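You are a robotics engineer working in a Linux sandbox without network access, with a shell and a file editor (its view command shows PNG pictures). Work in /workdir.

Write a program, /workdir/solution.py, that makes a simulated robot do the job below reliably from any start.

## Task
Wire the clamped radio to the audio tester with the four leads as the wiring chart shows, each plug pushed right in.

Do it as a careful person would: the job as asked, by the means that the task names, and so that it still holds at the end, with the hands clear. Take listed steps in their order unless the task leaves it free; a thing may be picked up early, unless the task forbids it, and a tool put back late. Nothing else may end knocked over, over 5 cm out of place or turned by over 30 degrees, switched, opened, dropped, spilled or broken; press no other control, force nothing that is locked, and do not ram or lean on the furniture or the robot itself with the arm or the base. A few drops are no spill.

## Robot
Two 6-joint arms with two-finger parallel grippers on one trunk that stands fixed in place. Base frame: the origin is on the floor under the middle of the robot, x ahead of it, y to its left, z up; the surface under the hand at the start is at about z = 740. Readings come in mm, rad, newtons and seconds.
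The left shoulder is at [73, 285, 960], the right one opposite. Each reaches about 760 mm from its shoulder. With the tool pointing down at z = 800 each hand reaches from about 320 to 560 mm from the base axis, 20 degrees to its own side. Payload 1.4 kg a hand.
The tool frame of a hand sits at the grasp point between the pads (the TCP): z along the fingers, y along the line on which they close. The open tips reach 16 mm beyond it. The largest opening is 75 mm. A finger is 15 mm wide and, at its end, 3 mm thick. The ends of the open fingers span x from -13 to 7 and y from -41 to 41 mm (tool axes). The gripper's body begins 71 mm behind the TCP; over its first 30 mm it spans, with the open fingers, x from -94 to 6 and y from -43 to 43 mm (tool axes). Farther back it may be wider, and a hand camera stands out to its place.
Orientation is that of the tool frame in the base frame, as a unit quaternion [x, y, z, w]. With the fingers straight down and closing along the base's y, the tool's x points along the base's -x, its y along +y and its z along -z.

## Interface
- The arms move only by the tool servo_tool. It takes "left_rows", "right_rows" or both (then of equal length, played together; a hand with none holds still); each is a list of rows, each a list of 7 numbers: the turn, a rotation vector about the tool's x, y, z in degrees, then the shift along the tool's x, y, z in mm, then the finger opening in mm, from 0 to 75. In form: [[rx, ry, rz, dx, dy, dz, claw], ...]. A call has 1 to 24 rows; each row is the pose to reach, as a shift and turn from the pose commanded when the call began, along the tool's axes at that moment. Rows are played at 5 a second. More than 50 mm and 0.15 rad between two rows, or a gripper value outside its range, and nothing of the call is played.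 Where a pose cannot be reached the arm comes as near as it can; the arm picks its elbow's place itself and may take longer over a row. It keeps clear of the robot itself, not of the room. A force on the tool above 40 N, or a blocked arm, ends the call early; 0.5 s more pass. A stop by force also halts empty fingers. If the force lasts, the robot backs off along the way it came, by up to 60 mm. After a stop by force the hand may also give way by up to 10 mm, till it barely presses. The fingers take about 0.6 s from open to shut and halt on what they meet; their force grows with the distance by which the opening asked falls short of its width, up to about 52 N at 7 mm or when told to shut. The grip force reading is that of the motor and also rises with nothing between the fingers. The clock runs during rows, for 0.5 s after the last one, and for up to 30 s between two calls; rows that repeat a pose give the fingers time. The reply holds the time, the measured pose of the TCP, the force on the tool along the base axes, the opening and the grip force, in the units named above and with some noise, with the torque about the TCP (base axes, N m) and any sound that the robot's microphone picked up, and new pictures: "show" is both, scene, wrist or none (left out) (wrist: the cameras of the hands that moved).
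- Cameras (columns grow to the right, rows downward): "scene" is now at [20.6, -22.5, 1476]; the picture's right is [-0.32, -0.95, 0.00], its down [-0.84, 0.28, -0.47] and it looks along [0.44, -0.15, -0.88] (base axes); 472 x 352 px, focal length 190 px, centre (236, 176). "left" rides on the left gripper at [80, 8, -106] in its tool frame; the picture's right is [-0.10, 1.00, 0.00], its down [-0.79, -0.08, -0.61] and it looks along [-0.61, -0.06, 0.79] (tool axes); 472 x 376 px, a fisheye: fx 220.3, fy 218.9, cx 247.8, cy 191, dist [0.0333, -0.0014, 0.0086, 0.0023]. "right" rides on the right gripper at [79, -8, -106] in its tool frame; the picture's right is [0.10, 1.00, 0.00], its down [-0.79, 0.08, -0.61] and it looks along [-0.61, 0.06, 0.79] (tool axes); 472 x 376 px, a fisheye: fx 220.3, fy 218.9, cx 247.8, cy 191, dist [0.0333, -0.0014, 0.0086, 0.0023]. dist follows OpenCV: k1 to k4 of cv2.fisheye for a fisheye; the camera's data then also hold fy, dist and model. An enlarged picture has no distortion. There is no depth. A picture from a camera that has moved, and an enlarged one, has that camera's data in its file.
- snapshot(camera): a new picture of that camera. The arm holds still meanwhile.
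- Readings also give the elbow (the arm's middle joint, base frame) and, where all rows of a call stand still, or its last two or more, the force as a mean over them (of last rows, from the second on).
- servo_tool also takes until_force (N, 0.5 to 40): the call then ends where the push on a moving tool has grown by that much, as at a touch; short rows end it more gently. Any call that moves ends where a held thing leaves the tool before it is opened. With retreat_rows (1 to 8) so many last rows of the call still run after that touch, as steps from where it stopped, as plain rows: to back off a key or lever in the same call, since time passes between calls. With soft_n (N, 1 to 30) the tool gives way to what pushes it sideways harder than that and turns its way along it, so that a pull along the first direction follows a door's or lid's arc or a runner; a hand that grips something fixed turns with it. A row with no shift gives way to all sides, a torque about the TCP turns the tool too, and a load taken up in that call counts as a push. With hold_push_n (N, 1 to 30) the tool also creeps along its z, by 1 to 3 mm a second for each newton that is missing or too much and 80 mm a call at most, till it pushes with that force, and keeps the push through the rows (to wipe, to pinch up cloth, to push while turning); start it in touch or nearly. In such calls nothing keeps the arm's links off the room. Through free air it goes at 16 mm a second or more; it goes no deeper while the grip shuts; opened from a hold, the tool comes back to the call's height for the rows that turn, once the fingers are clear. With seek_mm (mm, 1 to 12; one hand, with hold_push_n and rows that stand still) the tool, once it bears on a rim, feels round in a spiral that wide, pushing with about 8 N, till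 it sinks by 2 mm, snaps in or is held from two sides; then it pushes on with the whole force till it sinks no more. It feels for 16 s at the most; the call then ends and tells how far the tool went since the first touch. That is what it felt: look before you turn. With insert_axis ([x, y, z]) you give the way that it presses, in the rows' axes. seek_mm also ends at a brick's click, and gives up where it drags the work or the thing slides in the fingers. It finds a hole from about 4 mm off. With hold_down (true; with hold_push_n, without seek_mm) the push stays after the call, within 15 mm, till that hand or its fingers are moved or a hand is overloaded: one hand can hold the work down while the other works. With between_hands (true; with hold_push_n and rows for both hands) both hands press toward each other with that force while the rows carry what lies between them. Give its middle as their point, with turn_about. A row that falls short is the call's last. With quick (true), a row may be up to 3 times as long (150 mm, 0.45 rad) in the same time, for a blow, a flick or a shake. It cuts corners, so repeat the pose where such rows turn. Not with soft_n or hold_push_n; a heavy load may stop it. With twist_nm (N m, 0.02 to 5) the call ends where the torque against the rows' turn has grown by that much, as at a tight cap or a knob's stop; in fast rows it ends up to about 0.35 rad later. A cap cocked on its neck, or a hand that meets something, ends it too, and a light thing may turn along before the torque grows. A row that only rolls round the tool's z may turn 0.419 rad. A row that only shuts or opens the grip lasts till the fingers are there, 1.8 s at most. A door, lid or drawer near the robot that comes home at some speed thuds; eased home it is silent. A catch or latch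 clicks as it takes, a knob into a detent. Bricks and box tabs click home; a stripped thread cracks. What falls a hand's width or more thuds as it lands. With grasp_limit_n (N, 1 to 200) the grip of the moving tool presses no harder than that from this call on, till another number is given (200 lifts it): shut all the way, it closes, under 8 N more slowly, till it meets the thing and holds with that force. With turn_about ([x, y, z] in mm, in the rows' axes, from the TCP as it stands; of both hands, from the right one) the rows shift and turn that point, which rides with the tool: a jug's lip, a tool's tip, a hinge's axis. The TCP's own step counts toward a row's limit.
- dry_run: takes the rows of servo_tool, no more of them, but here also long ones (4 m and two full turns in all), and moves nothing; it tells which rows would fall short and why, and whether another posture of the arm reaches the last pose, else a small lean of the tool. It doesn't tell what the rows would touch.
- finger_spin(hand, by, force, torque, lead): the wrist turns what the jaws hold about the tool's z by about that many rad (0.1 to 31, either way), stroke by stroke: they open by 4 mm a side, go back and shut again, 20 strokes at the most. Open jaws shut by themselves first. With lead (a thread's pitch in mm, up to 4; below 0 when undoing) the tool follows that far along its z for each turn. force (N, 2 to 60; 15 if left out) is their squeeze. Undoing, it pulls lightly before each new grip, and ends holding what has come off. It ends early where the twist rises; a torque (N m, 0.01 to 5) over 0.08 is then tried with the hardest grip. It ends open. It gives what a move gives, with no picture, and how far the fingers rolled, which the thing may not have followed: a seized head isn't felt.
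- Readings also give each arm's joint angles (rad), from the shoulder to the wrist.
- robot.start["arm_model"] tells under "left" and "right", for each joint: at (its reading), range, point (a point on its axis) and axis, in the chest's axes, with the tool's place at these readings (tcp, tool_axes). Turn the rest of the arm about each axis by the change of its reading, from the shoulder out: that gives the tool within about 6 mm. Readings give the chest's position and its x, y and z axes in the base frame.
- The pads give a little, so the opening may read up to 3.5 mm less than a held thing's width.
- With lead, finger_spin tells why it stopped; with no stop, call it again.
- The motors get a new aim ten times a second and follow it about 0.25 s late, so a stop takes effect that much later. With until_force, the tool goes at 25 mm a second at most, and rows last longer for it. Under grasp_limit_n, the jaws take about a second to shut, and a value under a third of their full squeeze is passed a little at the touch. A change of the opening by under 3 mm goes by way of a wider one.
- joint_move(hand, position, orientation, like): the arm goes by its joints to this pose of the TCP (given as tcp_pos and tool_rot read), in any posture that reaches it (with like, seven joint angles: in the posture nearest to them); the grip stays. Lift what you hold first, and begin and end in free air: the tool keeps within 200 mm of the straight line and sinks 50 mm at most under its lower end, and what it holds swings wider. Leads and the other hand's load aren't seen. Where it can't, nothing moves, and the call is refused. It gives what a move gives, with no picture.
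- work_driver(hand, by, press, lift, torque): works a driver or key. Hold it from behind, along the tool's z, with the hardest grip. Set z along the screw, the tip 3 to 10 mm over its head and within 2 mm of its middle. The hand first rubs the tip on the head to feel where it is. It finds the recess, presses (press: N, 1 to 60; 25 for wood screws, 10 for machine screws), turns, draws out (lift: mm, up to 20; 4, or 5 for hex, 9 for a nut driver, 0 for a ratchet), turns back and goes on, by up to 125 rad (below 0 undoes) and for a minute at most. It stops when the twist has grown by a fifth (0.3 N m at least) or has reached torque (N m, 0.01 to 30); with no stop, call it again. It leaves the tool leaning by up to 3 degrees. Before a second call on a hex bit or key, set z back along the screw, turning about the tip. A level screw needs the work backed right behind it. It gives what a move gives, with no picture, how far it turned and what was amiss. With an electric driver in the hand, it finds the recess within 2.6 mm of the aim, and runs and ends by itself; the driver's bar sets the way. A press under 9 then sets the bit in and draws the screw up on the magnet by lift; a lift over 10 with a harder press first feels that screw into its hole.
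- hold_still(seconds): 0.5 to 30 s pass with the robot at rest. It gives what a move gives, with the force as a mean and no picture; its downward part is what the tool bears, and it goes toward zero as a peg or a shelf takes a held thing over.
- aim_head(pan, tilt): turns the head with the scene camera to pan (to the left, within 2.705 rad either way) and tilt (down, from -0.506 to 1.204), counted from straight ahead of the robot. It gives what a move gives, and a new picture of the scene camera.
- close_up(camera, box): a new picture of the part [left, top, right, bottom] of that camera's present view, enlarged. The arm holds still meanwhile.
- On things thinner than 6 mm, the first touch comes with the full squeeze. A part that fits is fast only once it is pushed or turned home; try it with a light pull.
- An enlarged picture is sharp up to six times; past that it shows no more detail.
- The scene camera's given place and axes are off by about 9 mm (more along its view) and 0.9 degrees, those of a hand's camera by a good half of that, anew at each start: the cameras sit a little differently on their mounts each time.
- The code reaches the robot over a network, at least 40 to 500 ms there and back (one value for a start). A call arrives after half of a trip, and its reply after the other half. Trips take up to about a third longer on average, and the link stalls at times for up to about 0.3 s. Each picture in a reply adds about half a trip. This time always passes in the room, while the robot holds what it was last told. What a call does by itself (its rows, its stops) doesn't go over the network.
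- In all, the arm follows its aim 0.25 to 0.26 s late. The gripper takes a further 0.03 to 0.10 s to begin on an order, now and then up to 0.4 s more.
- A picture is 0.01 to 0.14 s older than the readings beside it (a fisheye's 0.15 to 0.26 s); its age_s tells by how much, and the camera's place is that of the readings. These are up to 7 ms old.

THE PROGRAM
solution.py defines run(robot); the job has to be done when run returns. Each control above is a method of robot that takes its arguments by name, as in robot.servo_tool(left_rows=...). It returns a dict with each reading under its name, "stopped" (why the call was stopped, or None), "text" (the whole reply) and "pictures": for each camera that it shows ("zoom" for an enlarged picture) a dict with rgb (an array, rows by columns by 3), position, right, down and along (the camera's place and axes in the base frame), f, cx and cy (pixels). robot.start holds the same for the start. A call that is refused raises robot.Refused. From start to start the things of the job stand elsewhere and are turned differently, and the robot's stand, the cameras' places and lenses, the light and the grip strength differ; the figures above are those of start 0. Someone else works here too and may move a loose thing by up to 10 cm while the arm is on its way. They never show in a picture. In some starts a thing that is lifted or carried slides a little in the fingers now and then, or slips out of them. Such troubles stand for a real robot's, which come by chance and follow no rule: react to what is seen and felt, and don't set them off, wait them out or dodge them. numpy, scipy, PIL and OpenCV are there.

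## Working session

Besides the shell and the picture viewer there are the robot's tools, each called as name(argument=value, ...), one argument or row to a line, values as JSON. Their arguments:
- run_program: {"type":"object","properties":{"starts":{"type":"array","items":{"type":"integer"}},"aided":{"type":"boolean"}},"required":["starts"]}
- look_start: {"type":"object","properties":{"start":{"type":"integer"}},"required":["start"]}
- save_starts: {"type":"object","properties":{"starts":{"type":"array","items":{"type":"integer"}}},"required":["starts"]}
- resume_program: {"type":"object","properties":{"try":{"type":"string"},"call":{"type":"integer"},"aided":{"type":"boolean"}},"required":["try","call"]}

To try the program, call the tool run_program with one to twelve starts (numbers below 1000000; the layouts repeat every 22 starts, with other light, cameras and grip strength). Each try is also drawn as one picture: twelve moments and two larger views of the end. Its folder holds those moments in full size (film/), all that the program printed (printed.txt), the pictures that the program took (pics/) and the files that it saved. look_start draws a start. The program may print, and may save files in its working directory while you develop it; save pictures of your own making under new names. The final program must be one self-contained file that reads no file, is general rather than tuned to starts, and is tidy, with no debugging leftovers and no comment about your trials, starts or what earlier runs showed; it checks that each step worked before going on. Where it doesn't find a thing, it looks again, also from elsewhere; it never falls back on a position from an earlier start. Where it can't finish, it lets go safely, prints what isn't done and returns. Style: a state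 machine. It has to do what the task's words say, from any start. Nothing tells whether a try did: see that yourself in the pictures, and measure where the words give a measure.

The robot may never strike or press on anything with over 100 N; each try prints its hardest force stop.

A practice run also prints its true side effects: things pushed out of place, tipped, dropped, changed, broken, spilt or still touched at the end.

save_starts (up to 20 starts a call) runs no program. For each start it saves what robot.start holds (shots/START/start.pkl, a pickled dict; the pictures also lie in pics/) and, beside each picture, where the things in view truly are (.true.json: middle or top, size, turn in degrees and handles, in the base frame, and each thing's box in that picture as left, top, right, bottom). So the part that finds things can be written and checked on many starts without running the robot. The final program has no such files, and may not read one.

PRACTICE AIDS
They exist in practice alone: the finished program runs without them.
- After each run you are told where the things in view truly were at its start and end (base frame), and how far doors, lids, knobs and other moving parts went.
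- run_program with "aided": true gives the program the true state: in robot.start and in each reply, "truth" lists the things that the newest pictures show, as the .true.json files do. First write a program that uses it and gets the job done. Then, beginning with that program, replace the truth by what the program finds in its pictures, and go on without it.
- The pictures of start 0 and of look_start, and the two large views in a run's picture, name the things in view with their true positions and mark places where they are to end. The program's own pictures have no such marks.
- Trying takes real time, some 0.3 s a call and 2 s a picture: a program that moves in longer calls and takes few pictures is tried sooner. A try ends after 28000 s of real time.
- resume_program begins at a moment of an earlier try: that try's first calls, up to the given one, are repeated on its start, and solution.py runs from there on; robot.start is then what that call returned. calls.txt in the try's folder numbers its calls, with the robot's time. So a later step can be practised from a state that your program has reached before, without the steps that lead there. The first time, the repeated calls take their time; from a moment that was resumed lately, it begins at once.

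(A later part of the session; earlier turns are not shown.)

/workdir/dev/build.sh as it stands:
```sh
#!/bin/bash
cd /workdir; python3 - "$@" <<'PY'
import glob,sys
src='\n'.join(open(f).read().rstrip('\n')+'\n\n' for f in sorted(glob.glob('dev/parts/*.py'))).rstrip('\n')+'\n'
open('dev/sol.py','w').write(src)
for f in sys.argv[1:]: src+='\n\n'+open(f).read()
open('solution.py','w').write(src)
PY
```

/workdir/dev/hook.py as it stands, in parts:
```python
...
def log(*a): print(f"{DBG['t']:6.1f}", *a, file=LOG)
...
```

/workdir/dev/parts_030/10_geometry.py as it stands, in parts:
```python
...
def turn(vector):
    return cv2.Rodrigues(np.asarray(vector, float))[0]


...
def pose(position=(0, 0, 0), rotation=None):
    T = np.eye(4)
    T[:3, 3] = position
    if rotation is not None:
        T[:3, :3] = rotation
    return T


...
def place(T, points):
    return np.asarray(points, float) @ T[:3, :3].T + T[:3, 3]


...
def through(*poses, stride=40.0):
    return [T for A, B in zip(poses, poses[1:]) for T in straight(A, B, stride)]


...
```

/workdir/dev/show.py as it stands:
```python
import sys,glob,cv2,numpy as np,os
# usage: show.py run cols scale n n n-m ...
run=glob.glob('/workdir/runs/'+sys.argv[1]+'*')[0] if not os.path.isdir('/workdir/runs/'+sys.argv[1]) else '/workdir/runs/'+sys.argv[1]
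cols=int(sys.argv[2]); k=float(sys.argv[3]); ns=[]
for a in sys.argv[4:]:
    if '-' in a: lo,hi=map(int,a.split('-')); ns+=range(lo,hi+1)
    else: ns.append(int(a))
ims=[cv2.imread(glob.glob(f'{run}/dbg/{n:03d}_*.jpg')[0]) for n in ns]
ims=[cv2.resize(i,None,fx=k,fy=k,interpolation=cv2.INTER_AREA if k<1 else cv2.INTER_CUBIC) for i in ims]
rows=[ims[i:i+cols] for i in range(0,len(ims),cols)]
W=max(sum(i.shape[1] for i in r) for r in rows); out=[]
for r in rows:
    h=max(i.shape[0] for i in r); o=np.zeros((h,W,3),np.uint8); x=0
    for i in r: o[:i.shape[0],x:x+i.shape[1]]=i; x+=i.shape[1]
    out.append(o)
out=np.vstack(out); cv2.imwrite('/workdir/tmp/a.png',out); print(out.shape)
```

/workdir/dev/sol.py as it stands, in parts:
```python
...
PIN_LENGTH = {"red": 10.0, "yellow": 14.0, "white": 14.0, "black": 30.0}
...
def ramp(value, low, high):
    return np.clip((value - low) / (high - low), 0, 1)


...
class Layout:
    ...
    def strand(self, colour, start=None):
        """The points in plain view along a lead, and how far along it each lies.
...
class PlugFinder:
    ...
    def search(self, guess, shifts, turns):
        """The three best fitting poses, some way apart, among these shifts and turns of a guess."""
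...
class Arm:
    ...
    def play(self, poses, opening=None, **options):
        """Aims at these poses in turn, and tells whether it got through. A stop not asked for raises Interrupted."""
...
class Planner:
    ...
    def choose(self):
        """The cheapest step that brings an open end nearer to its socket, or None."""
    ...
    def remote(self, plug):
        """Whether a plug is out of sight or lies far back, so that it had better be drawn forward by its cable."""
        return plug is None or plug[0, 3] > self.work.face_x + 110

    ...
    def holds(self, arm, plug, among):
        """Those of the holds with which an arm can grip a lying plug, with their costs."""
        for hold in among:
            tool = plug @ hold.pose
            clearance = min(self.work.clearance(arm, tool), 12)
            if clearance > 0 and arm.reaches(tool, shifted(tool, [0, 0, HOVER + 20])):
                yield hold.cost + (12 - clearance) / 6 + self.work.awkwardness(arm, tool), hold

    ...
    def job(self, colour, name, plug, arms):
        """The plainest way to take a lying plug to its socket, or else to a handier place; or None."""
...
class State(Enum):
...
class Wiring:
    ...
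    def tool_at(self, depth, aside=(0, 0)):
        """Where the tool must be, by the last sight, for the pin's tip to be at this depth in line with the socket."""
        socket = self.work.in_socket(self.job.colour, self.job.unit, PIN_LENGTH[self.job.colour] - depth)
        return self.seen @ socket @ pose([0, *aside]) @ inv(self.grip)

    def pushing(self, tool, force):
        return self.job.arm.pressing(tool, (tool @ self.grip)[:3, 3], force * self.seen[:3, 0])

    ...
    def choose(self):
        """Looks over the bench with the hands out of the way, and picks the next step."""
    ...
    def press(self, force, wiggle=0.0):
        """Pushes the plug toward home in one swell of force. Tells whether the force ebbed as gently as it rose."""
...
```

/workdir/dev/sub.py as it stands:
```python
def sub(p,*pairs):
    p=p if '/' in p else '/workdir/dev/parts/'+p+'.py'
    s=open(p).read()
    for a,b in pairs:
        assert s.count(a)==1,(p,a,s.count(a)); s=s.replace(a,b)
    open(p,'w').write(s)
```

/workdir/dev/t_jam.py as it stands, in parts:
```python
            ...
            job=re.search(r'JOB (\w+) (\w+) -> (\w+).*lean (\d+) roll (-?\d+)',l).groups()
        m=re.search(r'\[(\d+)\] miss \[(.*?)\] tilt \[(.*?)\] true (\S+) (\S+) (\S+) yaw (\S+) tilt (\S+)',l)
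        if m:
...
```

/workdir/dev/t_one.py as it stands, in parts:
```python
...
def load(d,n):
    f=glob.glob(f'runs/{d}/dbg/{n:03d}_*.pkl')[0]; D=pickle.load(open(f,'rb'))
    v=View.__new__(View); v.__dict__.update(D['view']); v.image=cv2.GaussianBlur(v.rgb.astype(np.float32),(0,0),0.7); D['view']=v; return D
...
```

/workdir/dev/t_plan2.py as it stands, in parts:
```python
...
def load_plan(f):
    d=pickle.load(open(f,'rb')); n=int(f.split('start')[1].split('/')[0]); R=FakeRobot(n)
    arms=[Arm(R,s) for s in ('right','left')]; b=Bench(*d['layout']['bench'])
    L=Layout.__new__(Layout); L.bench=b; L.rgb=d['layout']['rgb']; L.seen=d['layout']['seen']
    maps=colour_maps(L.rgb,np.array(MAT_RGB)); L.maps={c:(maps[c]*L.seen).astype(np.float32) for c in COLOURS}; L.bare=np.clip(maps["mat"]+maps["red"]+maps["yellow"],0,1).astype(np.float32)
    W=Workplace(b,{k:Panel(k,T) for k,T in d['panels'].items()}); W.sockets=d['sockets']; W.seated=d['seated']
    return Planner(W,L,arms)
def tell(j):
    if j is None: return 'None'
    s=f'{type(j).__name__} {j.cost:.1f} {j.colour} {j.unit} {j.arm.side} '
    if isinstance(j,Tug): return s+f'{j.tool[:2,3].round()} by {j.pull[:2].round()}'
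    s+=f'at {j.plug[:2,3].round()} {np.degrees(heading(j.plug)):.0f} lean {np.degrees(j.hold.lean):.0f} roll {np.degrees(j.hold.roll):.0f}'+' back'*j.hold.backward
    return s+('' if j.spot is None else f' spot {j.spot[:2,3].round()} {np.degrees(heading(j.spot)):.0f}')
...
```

```bash
cd /workdir; awk '$1>=826 && $1<=990' runs/031_start329/log.txt | cut -c1-170; python3 dev/show.py 031_start329 3 0.8 142 145 149 150 155 159
```

```text
 826.0 [142] JOB black right -> tester cost 52.1 lean 35 roll 0 at [ 396.2 -383.6] -42 true 409 -389 751 yaw -41 tilt 90
 844.8   sway
 844.8   [143] bench  q 0.87 0.88 at [ 409.9 -389.8  755.9] -42 rel [ 14.1   4.4 -53.8 -35.6  -4.9  -0.9]  true 409 -389 751 yaw -41 tilt 90
 847.8   [144] bench  q 0.93 0.98 at [ 405.4 -389.6  756.8] -41 rel [ -3.   -0.2 -17.8 -36.5  -5.1  -0.8]  true 409 -389 751 yaw -41 tilt 90
 850.5   [145] bench  q 0.96 0.96 at [ 403.2 -388.   757.5] -41 rel [ -1.9   1.3   1.9 -36.7  -4.6  -1. ]  true 409 -389 751 yaw -41 tilt 90
 853.1   shut 20.2 6.9
 854.7 !! grasp Interrupted the fingers did not shut on the plug alone
 854.7 RECOVER
 861.8 [146] JOB black right -> tester cost 53.1 lean 25 roll 0 at [ 391.7 -380.6] -42 true 405 -389 751 yaw -44 tilt 90
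 877.6   [147] bench  q 0.79 0.88 at [ 405.5 -388.3  754.1] -44 rel [ 15.3   1.5 -57.8 -37.1  -3.5  -3.7]  true 405 -389 751 yaw -44 tilt 90
 880.9   [148] bench  q 0.89 0.95 at [ 401.6 -388.9  753.7] -45 rel [ -1.4  -2.  -20.  -36.2  -4.4  -2. ]  true 405 -389 751 yaw -44 tilt 90
 883.6   [149] bench  q 0.90 0.98 at [ 399.5 -389.   754.3] -45 rel [ -1.7  -1.4  -0.9 -36.4  -4.1  -1.2]  true 405 -389 751 yaw -44 tilt 90
 886.3   shut 19.8 13.9
 887.8 !! grasp Interrupted the fingers did not shut on the plug alone
 887.8 RECOVER
 894.9 [150] JOB tug black right [ 365.7 -343.8] by [-65.8  23.9]
 894.9 TUG
 912.0   [151] cable [ -6.  -11.8   0.    0.    0.    0. ]
 916.6   stopped in row 8 (right hand): the force on the tool changed by as much as 
 919.4   shut 3.2 3.0
 930.6 [152] JOB black right -> tester cost 54.6 lean 30 roll 0 at [ 330.2 -358.1] -54 true 345 -367 750 yaw -52 tilt 90
 946.9   [153] bench  q 0.75 0.79 at [ 346.8 -363.4  751.6] -52 rel [ 12.1   6.6 -60.5  24.1  -3.6   2.8]  true 345 -367 750 yaw -52 tilt 90
 950.2   [154] bench  q 0.91 0.97 at [ 342.5 -364.   752.4] -52 rel [ -0.2  -0.9 -16.6  26.7  -3.8   1.9]  true 345 -367 750 yaw -52 tilt 90
 952.7   [155] bench  q 0.92 0.97 at [ 340.  -362.9  753.8] -52 rel [-1.7  0.9  1.8 27.7 -3.3  0.8]  true 345 -367 750 yaw -52 tilt 90
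 955.3   shut 19.4 6.3
 956.9 !! grasp Interrupted the fingers did not shut on the plug alone
 956.9 RECOVER
 964.4 [156] JOB black right -> tester cost 55.8 lean 35 roll 7 at [ 331.7 -361.1] -54 true 347 -370 750 yaw -53 tilt 90
 981.6   [157] bench  q 0.77 0.83 at [ 352.3 -371.5  752.6] -53 rel [ 17.1   7.6 -59.2  23.2  -4.3   1.9]  true 347 -370 750 yaw -53 tilt 90
 985.0   [158] bench  q 0.93 0.98 at [ 344.8 -369.4  755.2] -53 rel [ -4.6  -1.9 -14.9  25.7  -4.3   1.5]  true 347 -370 750 yaw -53 tilt 90
 987.6   [159] bench  q 0.91 0.95 at [ 343.7 -366.1  756.7] -53 rel [-3.1  2.3  1.3 27.6 -4.2  1.2]  true 347 -369 750 yaw -53 tilt 90
 989.6   [160] bench  q 0.93 0.94 at [ 342.9 -364.5  758.2] -53 rel [-1.3  1.6  1.1 27.9 -3.5  1.3]  true 347 -369 750 yaw -53 tilt 90
(756, 1244, 3)
```

View /workdir/tmp/a.png

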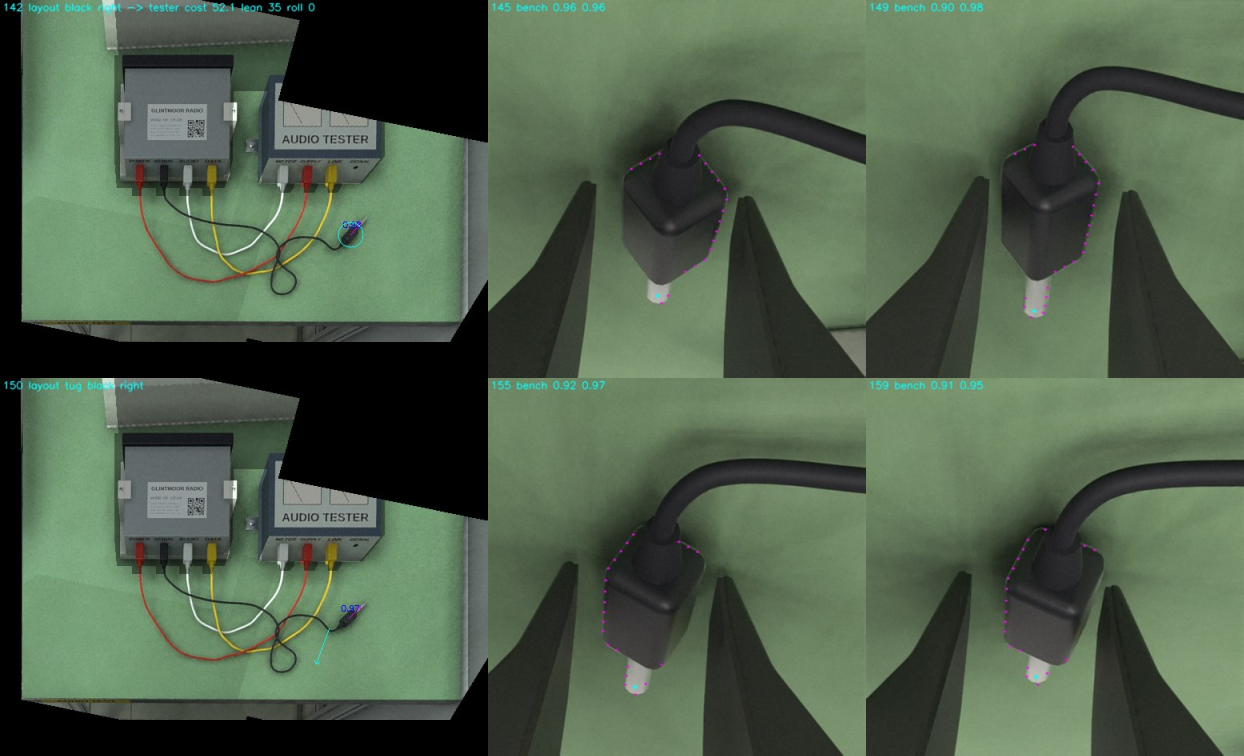

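```bash
cd /workdir; awk '$1>=300 && $1<=330' runs/031_start330/log.txt | cut -c1-250; awk '$2>=305 && $2<=330' runs/031_start330/calls.txt; python3 dev/show.py 031_start330 2 1.0 49 50; grep -c . runs/031_start330/printed.txt; cat runs/031_start330/printed.txt | cut -c1-300 | head; python3 - <<'E'
import pickle,numpy as np
np.set_printoptions(precision=2,suppress=True,linewidth=200)
M=pickle.load(open('runs/031_start330/dbg/moves.pkl','rb'))
for m in M:
    if 300<m['t']<330: print(m['state'],m['side'],m['t'],m['q0'],m['q'],m['dist'],m['err'])
print(pickle.load(open('runs/031_start330/dbg/049_layout.pkl','rb'))['layout']['bench'])
E
grep -h "!! approach\|!! choose\|!! tug\|!! learn\|!! survey\|!! release" runs/0{25,29,30,31}_*/log.txt | cut -c1-140
```

```text
 306.2 [49] JOB red right -> tester cost 16.6 lean 35 roll 0 at [ 293.3 -562. ] -84 true 296 -548 747 yaw -85 tilt 90
 323.0   stopped in row 2 (right hand): the force on the tool passed its limit at 40
 323.0 !! approach Interrupted stopped in row 2 (right hand): the force on the tool passed its limit at 40 N (the readings are from after the stop); the commanded pose is now the measured one
 323.0 RECOVER
 329.0 [50] JOB red right -> radio cost 17.7 lean 30 roll 7 at [234.8 -38.5] 96 true 245 -41 747 yaw 96 tilt 90
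156 306.2 s servo_tool
157 306.6 s close_up
158 307.1 s close_up
159 307.6 s close_up
160 321.6 s servo_tool
161 323.0 s servo_tool
162 324.3 s servo_tool
163 325.6 s servo_tool
164 329.0 s servo_tool
165 329.4 s close_up
166 329.9 s close_up
(427, 1228, 3)
3
APPROACH: stopped in row 2 (right hand): the force on the tool passed its limit at 40 N (the readings are from after the stop); the commanded pose is now the measured one
BACK_OFF: the plug does not go in
BACK_OFF: the plug does not go in
choose right 300.9 [-0.12  0.23  2.25  0.17  1.49 -0.09] [-0.12  0.12  2.16  0.38  1.49 -0.09] 47.07309019962656 [-1.9   1.14 -1.5 ]
choose right 302.2 [-0.12  0.12  2.16  0.38  1.49 -0.09] [-1.09 -0.5   2.19  1.2   1.57 -0.  ] 313.1119964206746 [ 1.59 -1.9   2.06]
approach right 306.2 [-1.09 -0.5   2.19  1.2   1.57 -0.  ] [-0.71  0.08  2.23  0.36  1.97  0.65] 217.14616302786803 [-2.6   4.51 -1.  ]
choose right 324.3 [-0.7   0.17  2.28  0.24  1.97  0.65] [-0.7   0.09  2.22  0.38  1.98  0.65] 33.799999999999955 [ 0.6  0.7 -1.7]
choose right 325.6 [-0.7   0.09  2.22  0.38  1.98  0.65] [-1.11 -0.5   2.21  1.19  1.57 -0.01] 218.21236024324605 [-1.21 -0.6  -1.74]
approach right 329.0 [-1.11 -0.5   2.21  1.19  1.57 -0.01] [ 0.81  0.09  2.16  0.61  1.11 -0.76] 424.5344126927624 [-0.94 -0.69  3.5 ]
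(np.float64(185.3201383265359), np.float64(896.3201383265359), np.float64(-601.9813929391482), np.float64(238.0186070608517))
  45.0 !! tug Interrupted the cable is not seen
 601.8 !! tug Interrupted no cable is between the fingers
 443.8 !! tug Interrupted no cable is between the fingers
   4.7 !! survey Interrupted the radio and the tester are not both seen
   6.7 !! survey Interrupted the radio and the tester are not both seen
   8.8 !! survey Interrupted the radio and the tester are not both seen
  10.8 !! survey Interrupted the radio and the tester are not both seen
  12.8 !! survey Interrupted the radio and the tester are not both seen
  14.8 !! survey Interrupted the radio and the tester are not both seen
  16.9 !! survey Interrupted the radio and the tester are not both seen
  18.8 !! survey Interrupted the radio and the tester are not both seen
  20.8 !! survey Interrupted the radio and the tester are not both seen
  22.8 !! survey Interrupted the radio and the tester are not both seen
  24.9 !! survey Interrupted the radio and the tester are not both seen
  26.9 !! survey Interrupted the radio and the tester are not both seen
  28.9 !! survey Interrupted the radio and the tester are not both seen
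 465.3 !! tug Interrupted stopped in row 3 (left hand): the held thing left the tool; the commanded pose is now the measured one
 496.4 !! tug Interrupted stopped in row 3 (left hand): the held thing left the tool; the commanded pose is now the measured one
 450.0 !! tug Interrupted no cable is between the fingers
 380.7 !! tug Interrupted no cable is between the fingers
1000.3 !! approach Interrupted the plug is not seen from close by
 323.0 !! approach Interrupted stopped in row 2 (right hand): the force on the tool passed its limit at 40 N (the readings are from after th
```

View /workdir/tmp/a.png

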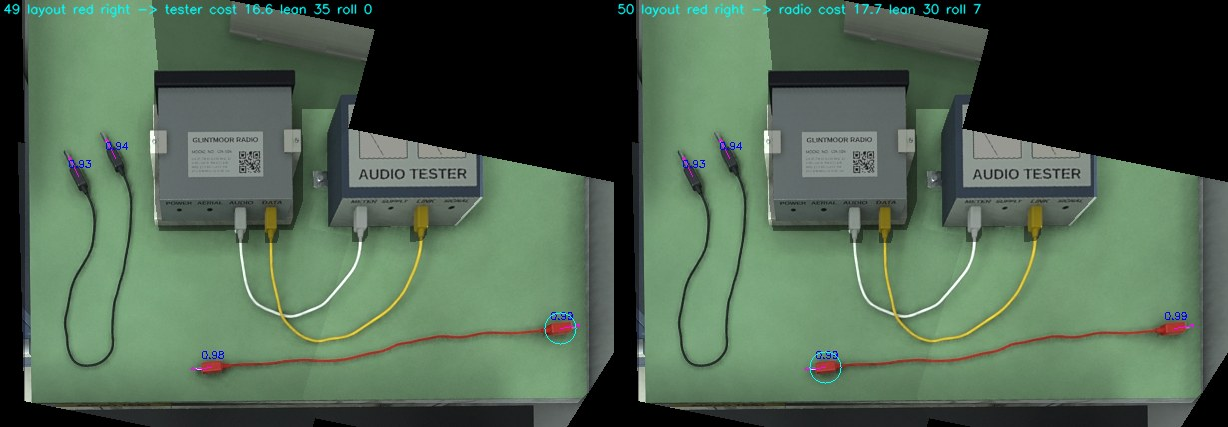

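```bash
cd /workdir; cat > solution.py <<'E'
import numpy as np, cv2
from scipy.spatial.transform import Rotation
def run(robot):
    r=robot.start
    print(r["arm_model"]["right"]["range"] if "arm_model" in r else None)
    def rep(r): print(r['right_tcp_pos'],r['right_force'],r['right_wrist_torque'],r['right_joint angles'],r['right_elbow'],r.get('stopped'))
    rep(r)
    for k in range(7):
        R=Rotation.from_quat(r['right_tool_rot']).as_matrix()
        d=R.T@np.array([0,0,-12.0])
        r=robot.servo_tool(right_rows=[[0,0,0,*(d*0.5),27],[0,0,0,*d,27]],until_force=20); rep(r)
        if r['stopped']: break
    robot.aim_head(pan=-0.9,tilt=1.0)
    robot.close_up(camera='scene',box=[140,100,340,260])
    robot.snapshot(camera='right')
E
```

```text
(no output)
```

resume_program(
  try="031_start330",
  call=160,
)

```text
start 330: the program ran to its end; ended at 334 s after 10 calls; force stops 0; side effects: none; picture: runs/032_start330/film.png
truly, at the start (base frame, mm): black lead middle [378.0, 121.0, 742.0]; black plug middle [531.0, 155.0, 747.0], turned -63.0 degrees; black plug middle [558.0, 101.0, 747.0], turned -63.0 degrees; red lead middle [271.0, -294.0, 743.0]; red plug middle [245.0, -41.0, 747.0], turned 6.0 degrees; red plug middle [296.0, -548.0, 747.0], turned -175.0 degrees; yellow lead middle [312.0, -227.0, 743.0]; yellow plug middle [330.0, -17.0, 747.0], turned -20.0 degrees; yellow plug middle [317.0, -441.0, 747.0], turned 178.0 degrees; white lead middle [298.0, -240.0, 745.0]; white plug middle [364.0, -83.0, 747.0], turned -12.0 degrees; white plug middle [256.0, -405.0, 747.0], turned 179.0 degrees; top tool cabinet drawer middle [557.0, 650.0, 872.0], slid to 0.0 (shut 0.0, open 375.0); second tool cabinet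 drawer middle [557.0, 650.0, 779.0], slid to 0.0 (shut 0.0, open 375.0); wiring chart middle [758.0, -291.0, 913.0], turned -102.0 degrees
truly, at the end (base frame, mm): black lead middle [378.0, 121.0, 742.0]; black plug middle [531.0, 155.0, 747.0], turned -63.0 degrees; black plug middle [558.0, 101.0, 747.0], turned -63.0 degrees; red lead middle [271.0, -294.0, 743.0]; red plug middle [245.0, -41.0, 747.0], turned 6.0 degrees; red plug middle [296.0, -548.0, 747.0], turned -175.0 degrees; yellow lead middle [335.0, -222.0, 760.0]; yellow plug middle [439.0, -123.0, 786.0], turned -90.0 degrees; yellow plug middle [439.0, -331.0, 785.0], turned -90.0 degrees; white lead middle [355.0, -161.0, 766.0]; white plug middle [439.0, -81.0, 786.0], turned -90.0 degrees; white plug middle [439.0, -247.0, 786.0], turned -90.0 degrees
truly, parts that move: top tool cabinet drawer slides from 0 (shut) to 375 (open) mm: 0 at the start, 0 to 0 on the way, 0 at the end; second tool cabinet drawer slides from 0 (shut) to 375 (open) mm: 0 at the start, 0 to 0 on the way, 0 at the end
[[-2.58309, 3.01942], [-1.53589, 2.05949], [0.0, 0.0], [0.03491, 3.05433], [-1.53589, 1.53589], [0.03491, 3.10669], [-2.05949, 2.05949]]
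[289.9, -549.8, 874.1] [-1.0, -0.9, 0.3] [0.04, 0.01, 0.0] [-0.71, 0.077, 0.0, 2.234, 0.363, 1.967, 0.651] [91.0, -325.8, 1223.1] None
[292.6, -550.5, 862.5] [-0.3, -1.3, 0.7] [0.04, -0.01, 0.04] [-0.707, 0.108, 0.0, 2.253, 0.314, 1.967, 0.653] [96.9, -332.0, 1222.1] None
[292.5, -550.3, 851.1] [-0.1, 0.0, 2.0] [0.04, 0.04, 0.04] [-0.705, 0.134, 0.0, 2.278, 0.262, 1.969, 0.654] [102.0, -335.9, 1222.1] None
[292.9, -550.2, 838.9] [-0.2, 0.0, 0.5] [0.06, 0.02, -0.03] [-0.705, 0.166, 0.0, 2.302, 0.206, 1.969, 0.656] [107.9, -341.0, 1220.0] None
[293.5, -550.5, 825.2] [0.4, -0.1, 1.6] [0.02, 0.03, 0.01] [-0.703, 0.204, 0.0, 2.321, 0.15, 1.969, 0.656] [115.8, -348.0, 1218.0] None
[293.4, -551.2, 813.8] [1.3, -1.2, -0.6] [0.03, 0.04, 0.01] [-0.705, 0.239, 0.0, 2.335, 0.099, 1.969, 0.656] [123.1, -354.2, 1216.1] None
[292.8, -550.4, 802.1] [0.5, 0.2, 0.2] [0.09, 0.0, 0.05] [-0.705, 0.274, 0.0, 2.354, 0.047, 1.969, 0.654] [128.9, -358.7, 1214.0] None
[292.2, -550.3, 790.5] [-0.1, 1.1, 1.2] [0.0, 0.03, 0.0] [-0.707, 0.311, 0.0, 2.372, -0.007, 1.969, 0.654] [137.1, -364.9, 1210.9] None
```

```bash
cd /workdir; cat > solution.py <<'E'
def run(robot):
    print(robot.start['text'][:1800])
    robot.aim_head(pan=-0.9,tilt=1.0)
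    robot.close_up(camera='scene',box=[140,100,340,260])
E
ls runs/032_start330/pics; python3 - <<'E'
import cv2,glob,numpy as np
f=sorted(glob.glob('/workdir/runs/032_start330/pics/*.png'))[-3:]
ims=[cv2.imread(x) for x in f]; h=max(i.shape[0] for i in ims)
cv2.imwrite('/workdir/tmp/a.png',np.hstack([np.pad(i,((0,h-i.shape[0]),(0,0),(0,0))) for i in ims]))
E
```

```text
199_scene.json
199_scene.png
200_zoom.json
200_zoom.png
201_right.json
201_right.png
```

resume_program(
  try="031_start330",
  call=161,
)

```text
start 330: the program ran to its end; ended at 326 s after 2 calls; force stops 1, the hardest at 40 N; side effects: none; picture: runs/033_start330/film.png
truly, at the start (base frame, mm): black lead middle [378.0, 121.0, 742.0]; black plug middle [531.0, 155.0, 747.0], turned -63.0 degrees; black plug middle [558.0, 101.0, 747.0], turned -63.0 degrees; red lead middle [271.0, -294.0, 743.0]; red plug middle [245.0, -41.0, 747.0], turned 6.0 degrees; red plug middle [296.0, -548.0, 747.0], turned -175.0 degrees; yellow lead middle [312.0, -227.0, 743.0]; yellow plug middle [330.0, -17.0, 747.0], turned -20.0 degrees; yellow plug middle [317.0, -441.0, 747.0], turned 178.0 degrees; white lead middle [298.0, -240.0, 745.0]; white plug middle [364.0, -83.0, 747.0], turned -12.0 degrees; white plug middle [256.0, -405.0, 747.0], turned 179.0 degrees; top tool cabinet drawer middle [557.0, 650.0, 872.0], slid to 0.0 (shut 0.0, open 375.0); second tool cabinet drawer middle [557.0, 650.0, 779.0], slid to 0.0 (shut 0.0, open 375.0); wiring chart middle [758.0, -291.0, 913.0], turned -102.0 degrees
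truly, at the end (base frame, mm): black lead middle [378.0, 121.0, 742.0]; black plug middle [531.0, 155.0, 747.0], turned -63.0 degrees; black plug middle [558.0, 101.0, 747.0], turned -63.0 degrees; red lead middle [271.0, -294.0, 743.0]; red plug middle [245.0, -41.0, 747.0], turned 6.0 degrees; red plug middle [296.0, -548.0, 747.0], turned -175.0 degrees; yellow lead middle [335.0, -222.0, 760.0]; yellow plug middle [439.0, -123.0, 786.0], turned -90.0 degrees; yellow plug middle [439.0, -331.0, 785.0], turned -90.0 degrees; white lead middle [355.0, -161.0, 766.0]; white plug middle [439.0, -81.0, 786.0], turned -90.0 degrees; white plug middle [439.0, -247.0, 786.0], turned -90.0 degrees
truly, parts that move: top tool cabinet drawer slides from 0 (shut) to 375 (open) mm: 0 at the start, 0 to 0 on the way, 0 at the end; second tool cabinet drawer slides from 0 (shut) to 375 (open) mm: 0 at the start, 0 to 0 on the way, 0 at the end
t: 323.0
left_tcp_pos: [197.9, 374.2, 977.1]
left_tool_rot: [-0.245, 0.963, 0.03, 0.113]
left_force: [0.5, -0.1, 0.8]
left_wrist_torque: [0.0, 0.01, -0.04]
left_finger_gap: 26.9
left_grasp_force: 0.0
left_joint angles: [-0.494, -0.501, 0.0, 2.196, 1.213, 1.573, 0.003]
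left_elbow: [-34.2, 248.9, 1190.7]
right_tcp_pos: [291.8, -550.9, 841.2]
right_tool_rot: [0.635, 0.714, -0.201, 0.216]
right_force: [-0.7, -0.4, -1.2]
right_wrist_torque: [-0.01, -0.02, -0.03]
right_finger_gap: 26.9
right_grasp_force: 0.1
right_joint angles: [-0.705, 0.166, 0.0, 2.283, 0.236, 1.974, 0.653]
right_elbow: [109.0, -340.8, 1220.1]
right joints allow a turn about the tool's z of: [1.396, -2.793]
chest position: [0.0, -0.0, 960.1]
chest axes: [[1.0, 0.0, 0.0], [0.0, 1.0, 0.0], [0.0, 0.0, 1.0]]
head pan, tilt: [-0.199, 1.002]
stops so far: 1, the hardest at 40 N
stopped in row 2 (right hand): the force on the tool passed its limit at 40 N (the readings are from after the stop); the commanded pose is now the measured one
```

View /workdir/tmp/a.png

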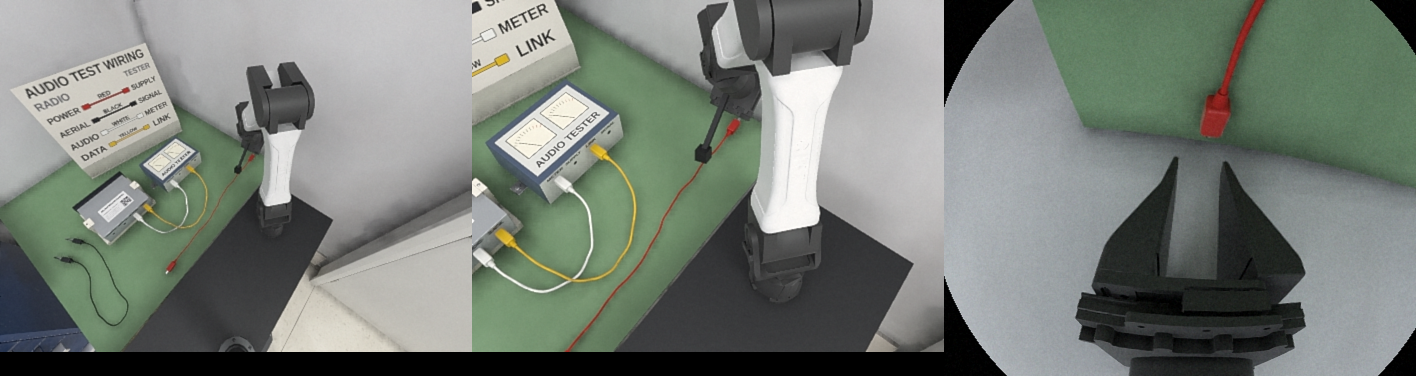

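```bash
cd /workdir; rm -rf dev/parts_031; cp -r dev/parts dev/parts_031; python3 - <<'E'
import sys; sys.path.insert(0,'dev')
from sub import sub
sub('70_machine',
('''        """Where to aim, from the middle of the hole: somewhere else after each miss."""
        return self.SEARCH[self.work.misses[self.end] % len(self.SEARCH)]
''','''        """Where to aim, from the middle of the hole: somewhere else after each miss, and high with the long pin, which dips."""
        return np.add(self.SEARCH[self.work.misses[self.end] % len(self.SEARCH)], (0, 1.2 * (self.job.colour == "black")))
'''),
('''    def press(self, force, wiggle=0.0):
        """Pushes the plug toward home in one swell of force. Tells whether the force ebbed as gently as it rose."""
        arm, home = self.job.arm, self.tool_at(PIN_LENGTH[self.job.colour])
        rocked = [home @ self.grip @ pose(rotation=turn([0, way * wiggle, 0])) @ inv(self.grip) for way in (1, 0, -1)]
        swell = [self.pushing(home, share * force) for share in (0.25, 0.5, 0.75)]
        peak = [self.pushing(T, force) for T in rocked for _ in range(2 if wiggle else 1)]
        try:
            arm.play(through(arm.aim, *swell, peak[0], stride=30) + through(*peak, swell[1], home, stride=48))
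''','''    def press(self, force, dip=0.0):
        """Pushes the plug toward home in one swell of force, its nose tipped down by `dip`.

        Tells whether the force ebbed as gently as it rose."""
        arm, home = self.job.arm, self.tool_at(PIN_LENGTH[self.job.colour])
        tipped = home @ self.grip @ pose(rotation=turn([0, dip, 0])) @ inv(self.grip)
        swell = [self.pushing(tipped, share * force) for share in (0.25, 0.5, 0.75, 1)]
        try:
            arm.play(through(arm.aim, *swell, stride=30) + through(*[swell[-1]] * 3, swell[1], home, stride=48))
'''),
('''        """Pushes harder and with a wiggle each time till the plug snaps in, then presses it right home and checks that."""
        length = PIN_LENGTH[self.job.colour]
        for force, wiggle in ((19, 0.0), (24, 0.06), (27, 0.1)):
            self.press(force, wiggle)
''','''        """Pushes till the plug snaps in, tipping it each way in turn if it binds; then presses it right home and checks that."""
        length, way = PIN_LENGTH[self.job.colour], -1 if self.job.colour == "black" else 1
        for force, dip in ((19, 0.0), (22, 0.07), (22, -0.06), (25, 0.13), (25, -0.12)):
            self.press(force, way * dip)
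'''),
('''        self.job = job
        return State.GRASP
''','''        self.job = self.planner.squared(job, np.arctan2(self.plug[2, 1], self.plug[2, 2]))
        return State.GRASP
'''))
sub('60_plan',
('''            return cost + 45 - 5 * self.remote(plug) + 6 * (name == "tester")
''','''            return cost + 45 - 5 * self.remote(plug) + 6 * (name == "tester") - 4.5 * self.overhang(colour, plug)
'''),
('''    def urgency(self, colour, name, plug):
''','''    def overhang(self, colour, plug):
        """How far back a plug's cable falls over the bench's left edge, from 0 to 1.

        The hinder strand of a hanging loop is taken first, or the loop may hook round the corner."""
        bench = self.work.bench
        points = [] if plug is None else self.layout.strand(colour, place(plug, [-12, 0, 0]))[0]
        return ramp(points[-1, 0] - bench.front, 0, 150) if len(points) and points[-1, 1] > bench.left - 25 else 0.0

    def urgency(self, colour, name, plug):
'''),
('''    def unhandiness(self, T, room):
''','''    def squared(self, job, roll):
        """The job with the hand rolled, as far as it can be, to a plug that its cable has twisted up onto an edge."""
        rolled = replace(job.hold, roll=float(np.clip(roll, -0.37, 0.37)))
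        if abs(roll) > 0.25 and abs(roll - job.hold.roll) > 0.33 and any(self.holds(job.arm, job.plug, [rolled])):
            return replace(job, hold=rolled)
        return job

    def unhandiness(self, T, room):
'''))
E
cat dev/parts/10_geometry.py | grep -n -A12 "def through\|def ramp\|def straight"; cat dev/t_plan2.py
```

```text
70:def straight(A, B, stride=40.0):
71-    """Poses along the straight way from A to B, without A."""
72-    spin, way = turn_of(B[:3, :3] @ A[:3, :3].T), B[:3, 3] - A[:3, 3]
73-    n = int(max(1, np.ceil(norm(way) / stride), np.ceil(norm(spin) / 0.145)))
74-    return [pose(A[:3, 3] + way * k / n, turn(spin * k / n) @ A[:3, :3]) for k in range(1, n + 1)]
75-
76-
77:def through(*poses, stride=40.0):
78-    return [T for A, B in zip(poses, poses[1:]) for T in straight(A, B, stride)]
79-
80-
81-def box_gap(points, low, high):
82-    """Signed distance of points from an axis-parallel box."""
83-    d = np.maximum(np.asarray(low) - points, points - np.asarray(high))
84-    return norm(np.maximum(d, 0), axis=-1) + np.minimum(d.max(-1), 0)
85-
import sys; sys.path.insert(0,'/workdir/dev')
from t_track import *
class FakeRobot:
    def __init__(s,n): s.start=pickle.load(open(f'/workdir/shots/{n%22}/start.pkl','rb'))
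def load_plan(f):
    d=pickle.load(open(f,'rb')); n=int(f.split('start')[1].split('/')[0]); R=FakeRobot(n)
    arms=[Arm(R,s) for s in ('right','left')]; b=Bench(*d['layout']['bench'])
    L=Layout.__new__(Layout); L.bench=b; L.rgb=d['layout']['rgb']; L.seen=d['layout']['seen']
    maps=colour_maps(L.rgb,np.array(MAT_RGB)); L.maps={c:(maps[c]*L.seen).astype(np.float32) for c in COLOURS}; L.bare=np.clip(maps["mat"]+maps["red"]+maps["yellow"],0,1).astype(np.float32)
    W=Workplace(b,{k:Panel(k,T) for k,T in d['panels'].items()}); W.sockets=d['sockets']; W.seated=d['seated']
    return Planner(W,L,arms)
def tell(j):
    if j is None: return 'None'
    s=f'{type(j).__name__} {j.cost:.1f} {j.colour} {j.unit} {j.arm.side} '
    if isinstance(j,Tug): return s+f'{j.tool[:2,3].round()} by {j.pull[:2].round()}'
    s+=f'at {j.plug[:2,3].round()} {np.degrees(heading(j.plug)):.0f} lean {np.degrees(j.hold.lean):.0f} roll {np.degrees(j.hold.roll):.0f}'+' back'*j.hold.backward
    return s+('' if j.spot is None else f' spot {j.spot[:2,3].round()} {np.degrees(heading(j.spot)):.0f}')
if __name__=='__main__':
    run=glob.glob('/workdir/runs/'+sys.argv[1]+'*')[0]
    for n in sys.argv[2:]:
        P=load_plan(f'{run}/dbg/{int(n):03d}_layout.pkl'); t=time.time(); j=P.choose()
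        print(n,tell(j),'face %.0f'%P.work.face_x,'%.1fs'%(time.time()-t))
```

```bash
cd /workdir; python3 - <<'E'
import sys; sys.path.insert(0,'dev')
from sub import sub
sub('70_machine',('''            gentle = self.press(force)
''','''            gentle = self.press(force, way * dip)
'''))
E
bash dev/build.sh; cat > dev/t_over.py <<'E'
from t_plan2 import *
import re
for d in sorted(sum((glob.glob(f'/workdir/runs/{b}_start*') for b in sys.argv[1:]),[]),key=lambda d:int(d.split('start')[1])%22):
    L=[l for l in open(d+'/log.txt') if 'JOB' in l and 'black' in l.split('true')[0]]
    n=int(re.search(r'\[(\d+)\]',L[0]).group(1)); P=load_plan(f'{d}/dbg/{n:03d}_layout.pkl')
    o=[(T[:2,3].round(),round(float(P.overhang('black',T)),2)) for T in P.loose['black']]
    if any(x[1] for x in o): print('L',int(d.split('start')[1])%22,d[-12:],o,'\n    was',re.sub(r'\s+',' ',L[0].split('JOB')[1].split('true')[0]),'\n    now',tell(P.choose()))
E
cd dev; python3 t_over.py 030 031
```

```text
L 1 030_start309 [(array([447., 269.]), 1.0), (array([419., 215.]), 0.25)] 
    was  black left -> radio cost 46.5 lean 35 roll 0 at [418.6 214.6] -30  
    now Job 42.2 black radio left at [447. 269.] -30 lean 35 roll 7
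L 1 031_start331 [(array([440., 273.]), 1.0), (array([410., 220.]), 0.22)] 
    was  black left -> radio cost 45.8 lean 35 roll 0 at [409.9 220.4] -30  
    now Job 41.9 black radio left at [440. 273.] -24 lean 35 roll 7
L 2 030_start310 [(array([521., 228.]), 1.0), (array([497., 174.]), 0.67)] 
    was  black left -> radio cost 46.3 lean 35 roll 0 at [496.6 174.2] -24  
    now Job 42.7 black radio left at [521. 228.] -24 lean 20 roll 21
L 3 031_start333 [(array([658., 203.]), 1.0), (array([688., 257.]), 1.0)] 
    was  black left -> radio cost 42.0 lean 35 roll 21 at [687.5 257. ] -30  
    now Job 37.5 black radio left at [688. 257.] -30 lean 35 roll 21
L 13 030_start321 [(array([613., 287.]), 0.85), (array([595., 230.]), 0.6)] 
    was  tug black left [510.4 315.3] by [-187.9 -68.4]  
    now Tug 38.2 black radio left [510. 315.] by [-188.  -68.]
L 15 031_start323 [(array([581., 246.]), 1.0), (array([608., 302.]), 1.0)] 
    was  black left -> radio cost 41.5 lean 20 roll 21 at [608.3 301.7] -24  
    now Job 37.1 black radio left at [608. 302.] -24 lean 20 roll 21
L 16 031_start324 [(array([664., 145.]), 1.0), (array([646.,  88.]), 0.83)] 
    was  tug black left [552.7 176.7] by [-187.9 -68.4]  
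    now Tug 37.5 black radio left [553. 177.] by [-188.  -68.]
L 17 031_start325 [(array([597., 207.]), 1.0), (array([564., 156.]), 1.0)] 
    was  tug black left [557.7 231.9] by [-187.9 -68.4]  
    now Tug 37.5 black radio left [558. 232.] by [-188.  -68.]
L 19 031_start327 [(array([504., 190.]), 0.93), (array([476., 139.]), 0.09)] 
    was  black left -> radio cost 46.4 lean 35 roll 0 at [475.5 139.4] -30  
    now Job 42.7 black radio left at [504. 190.] -30 lean 35 roll 7
L 20 031_start328 [(array([517., 251.]), 1.0), (array([489., 198.]), 0.14)] 
    was  black left -> radio cost 45.8 lean 35 roll -7 at [488.8 198.4] -30  
    now Job 42.3 black radio left at [517. 251.] -24 lean 35 roll 7
L 21 031_start329 [(array([629., 162.]), 1.0), (array([608., 105.]), 0.63)] 
    was  tug black left [555.9 187.4] by [-187.9 -68.4]  
    now Tug 37.5 black radio left [556. 187.] by [-188.  -68.]
```

```bash
cd /workdir; bash dev/build.sh dev/hook.py; python3 -c "import ast;ast.parse(open('solution.py').read())"
```

```text
(no output)
```

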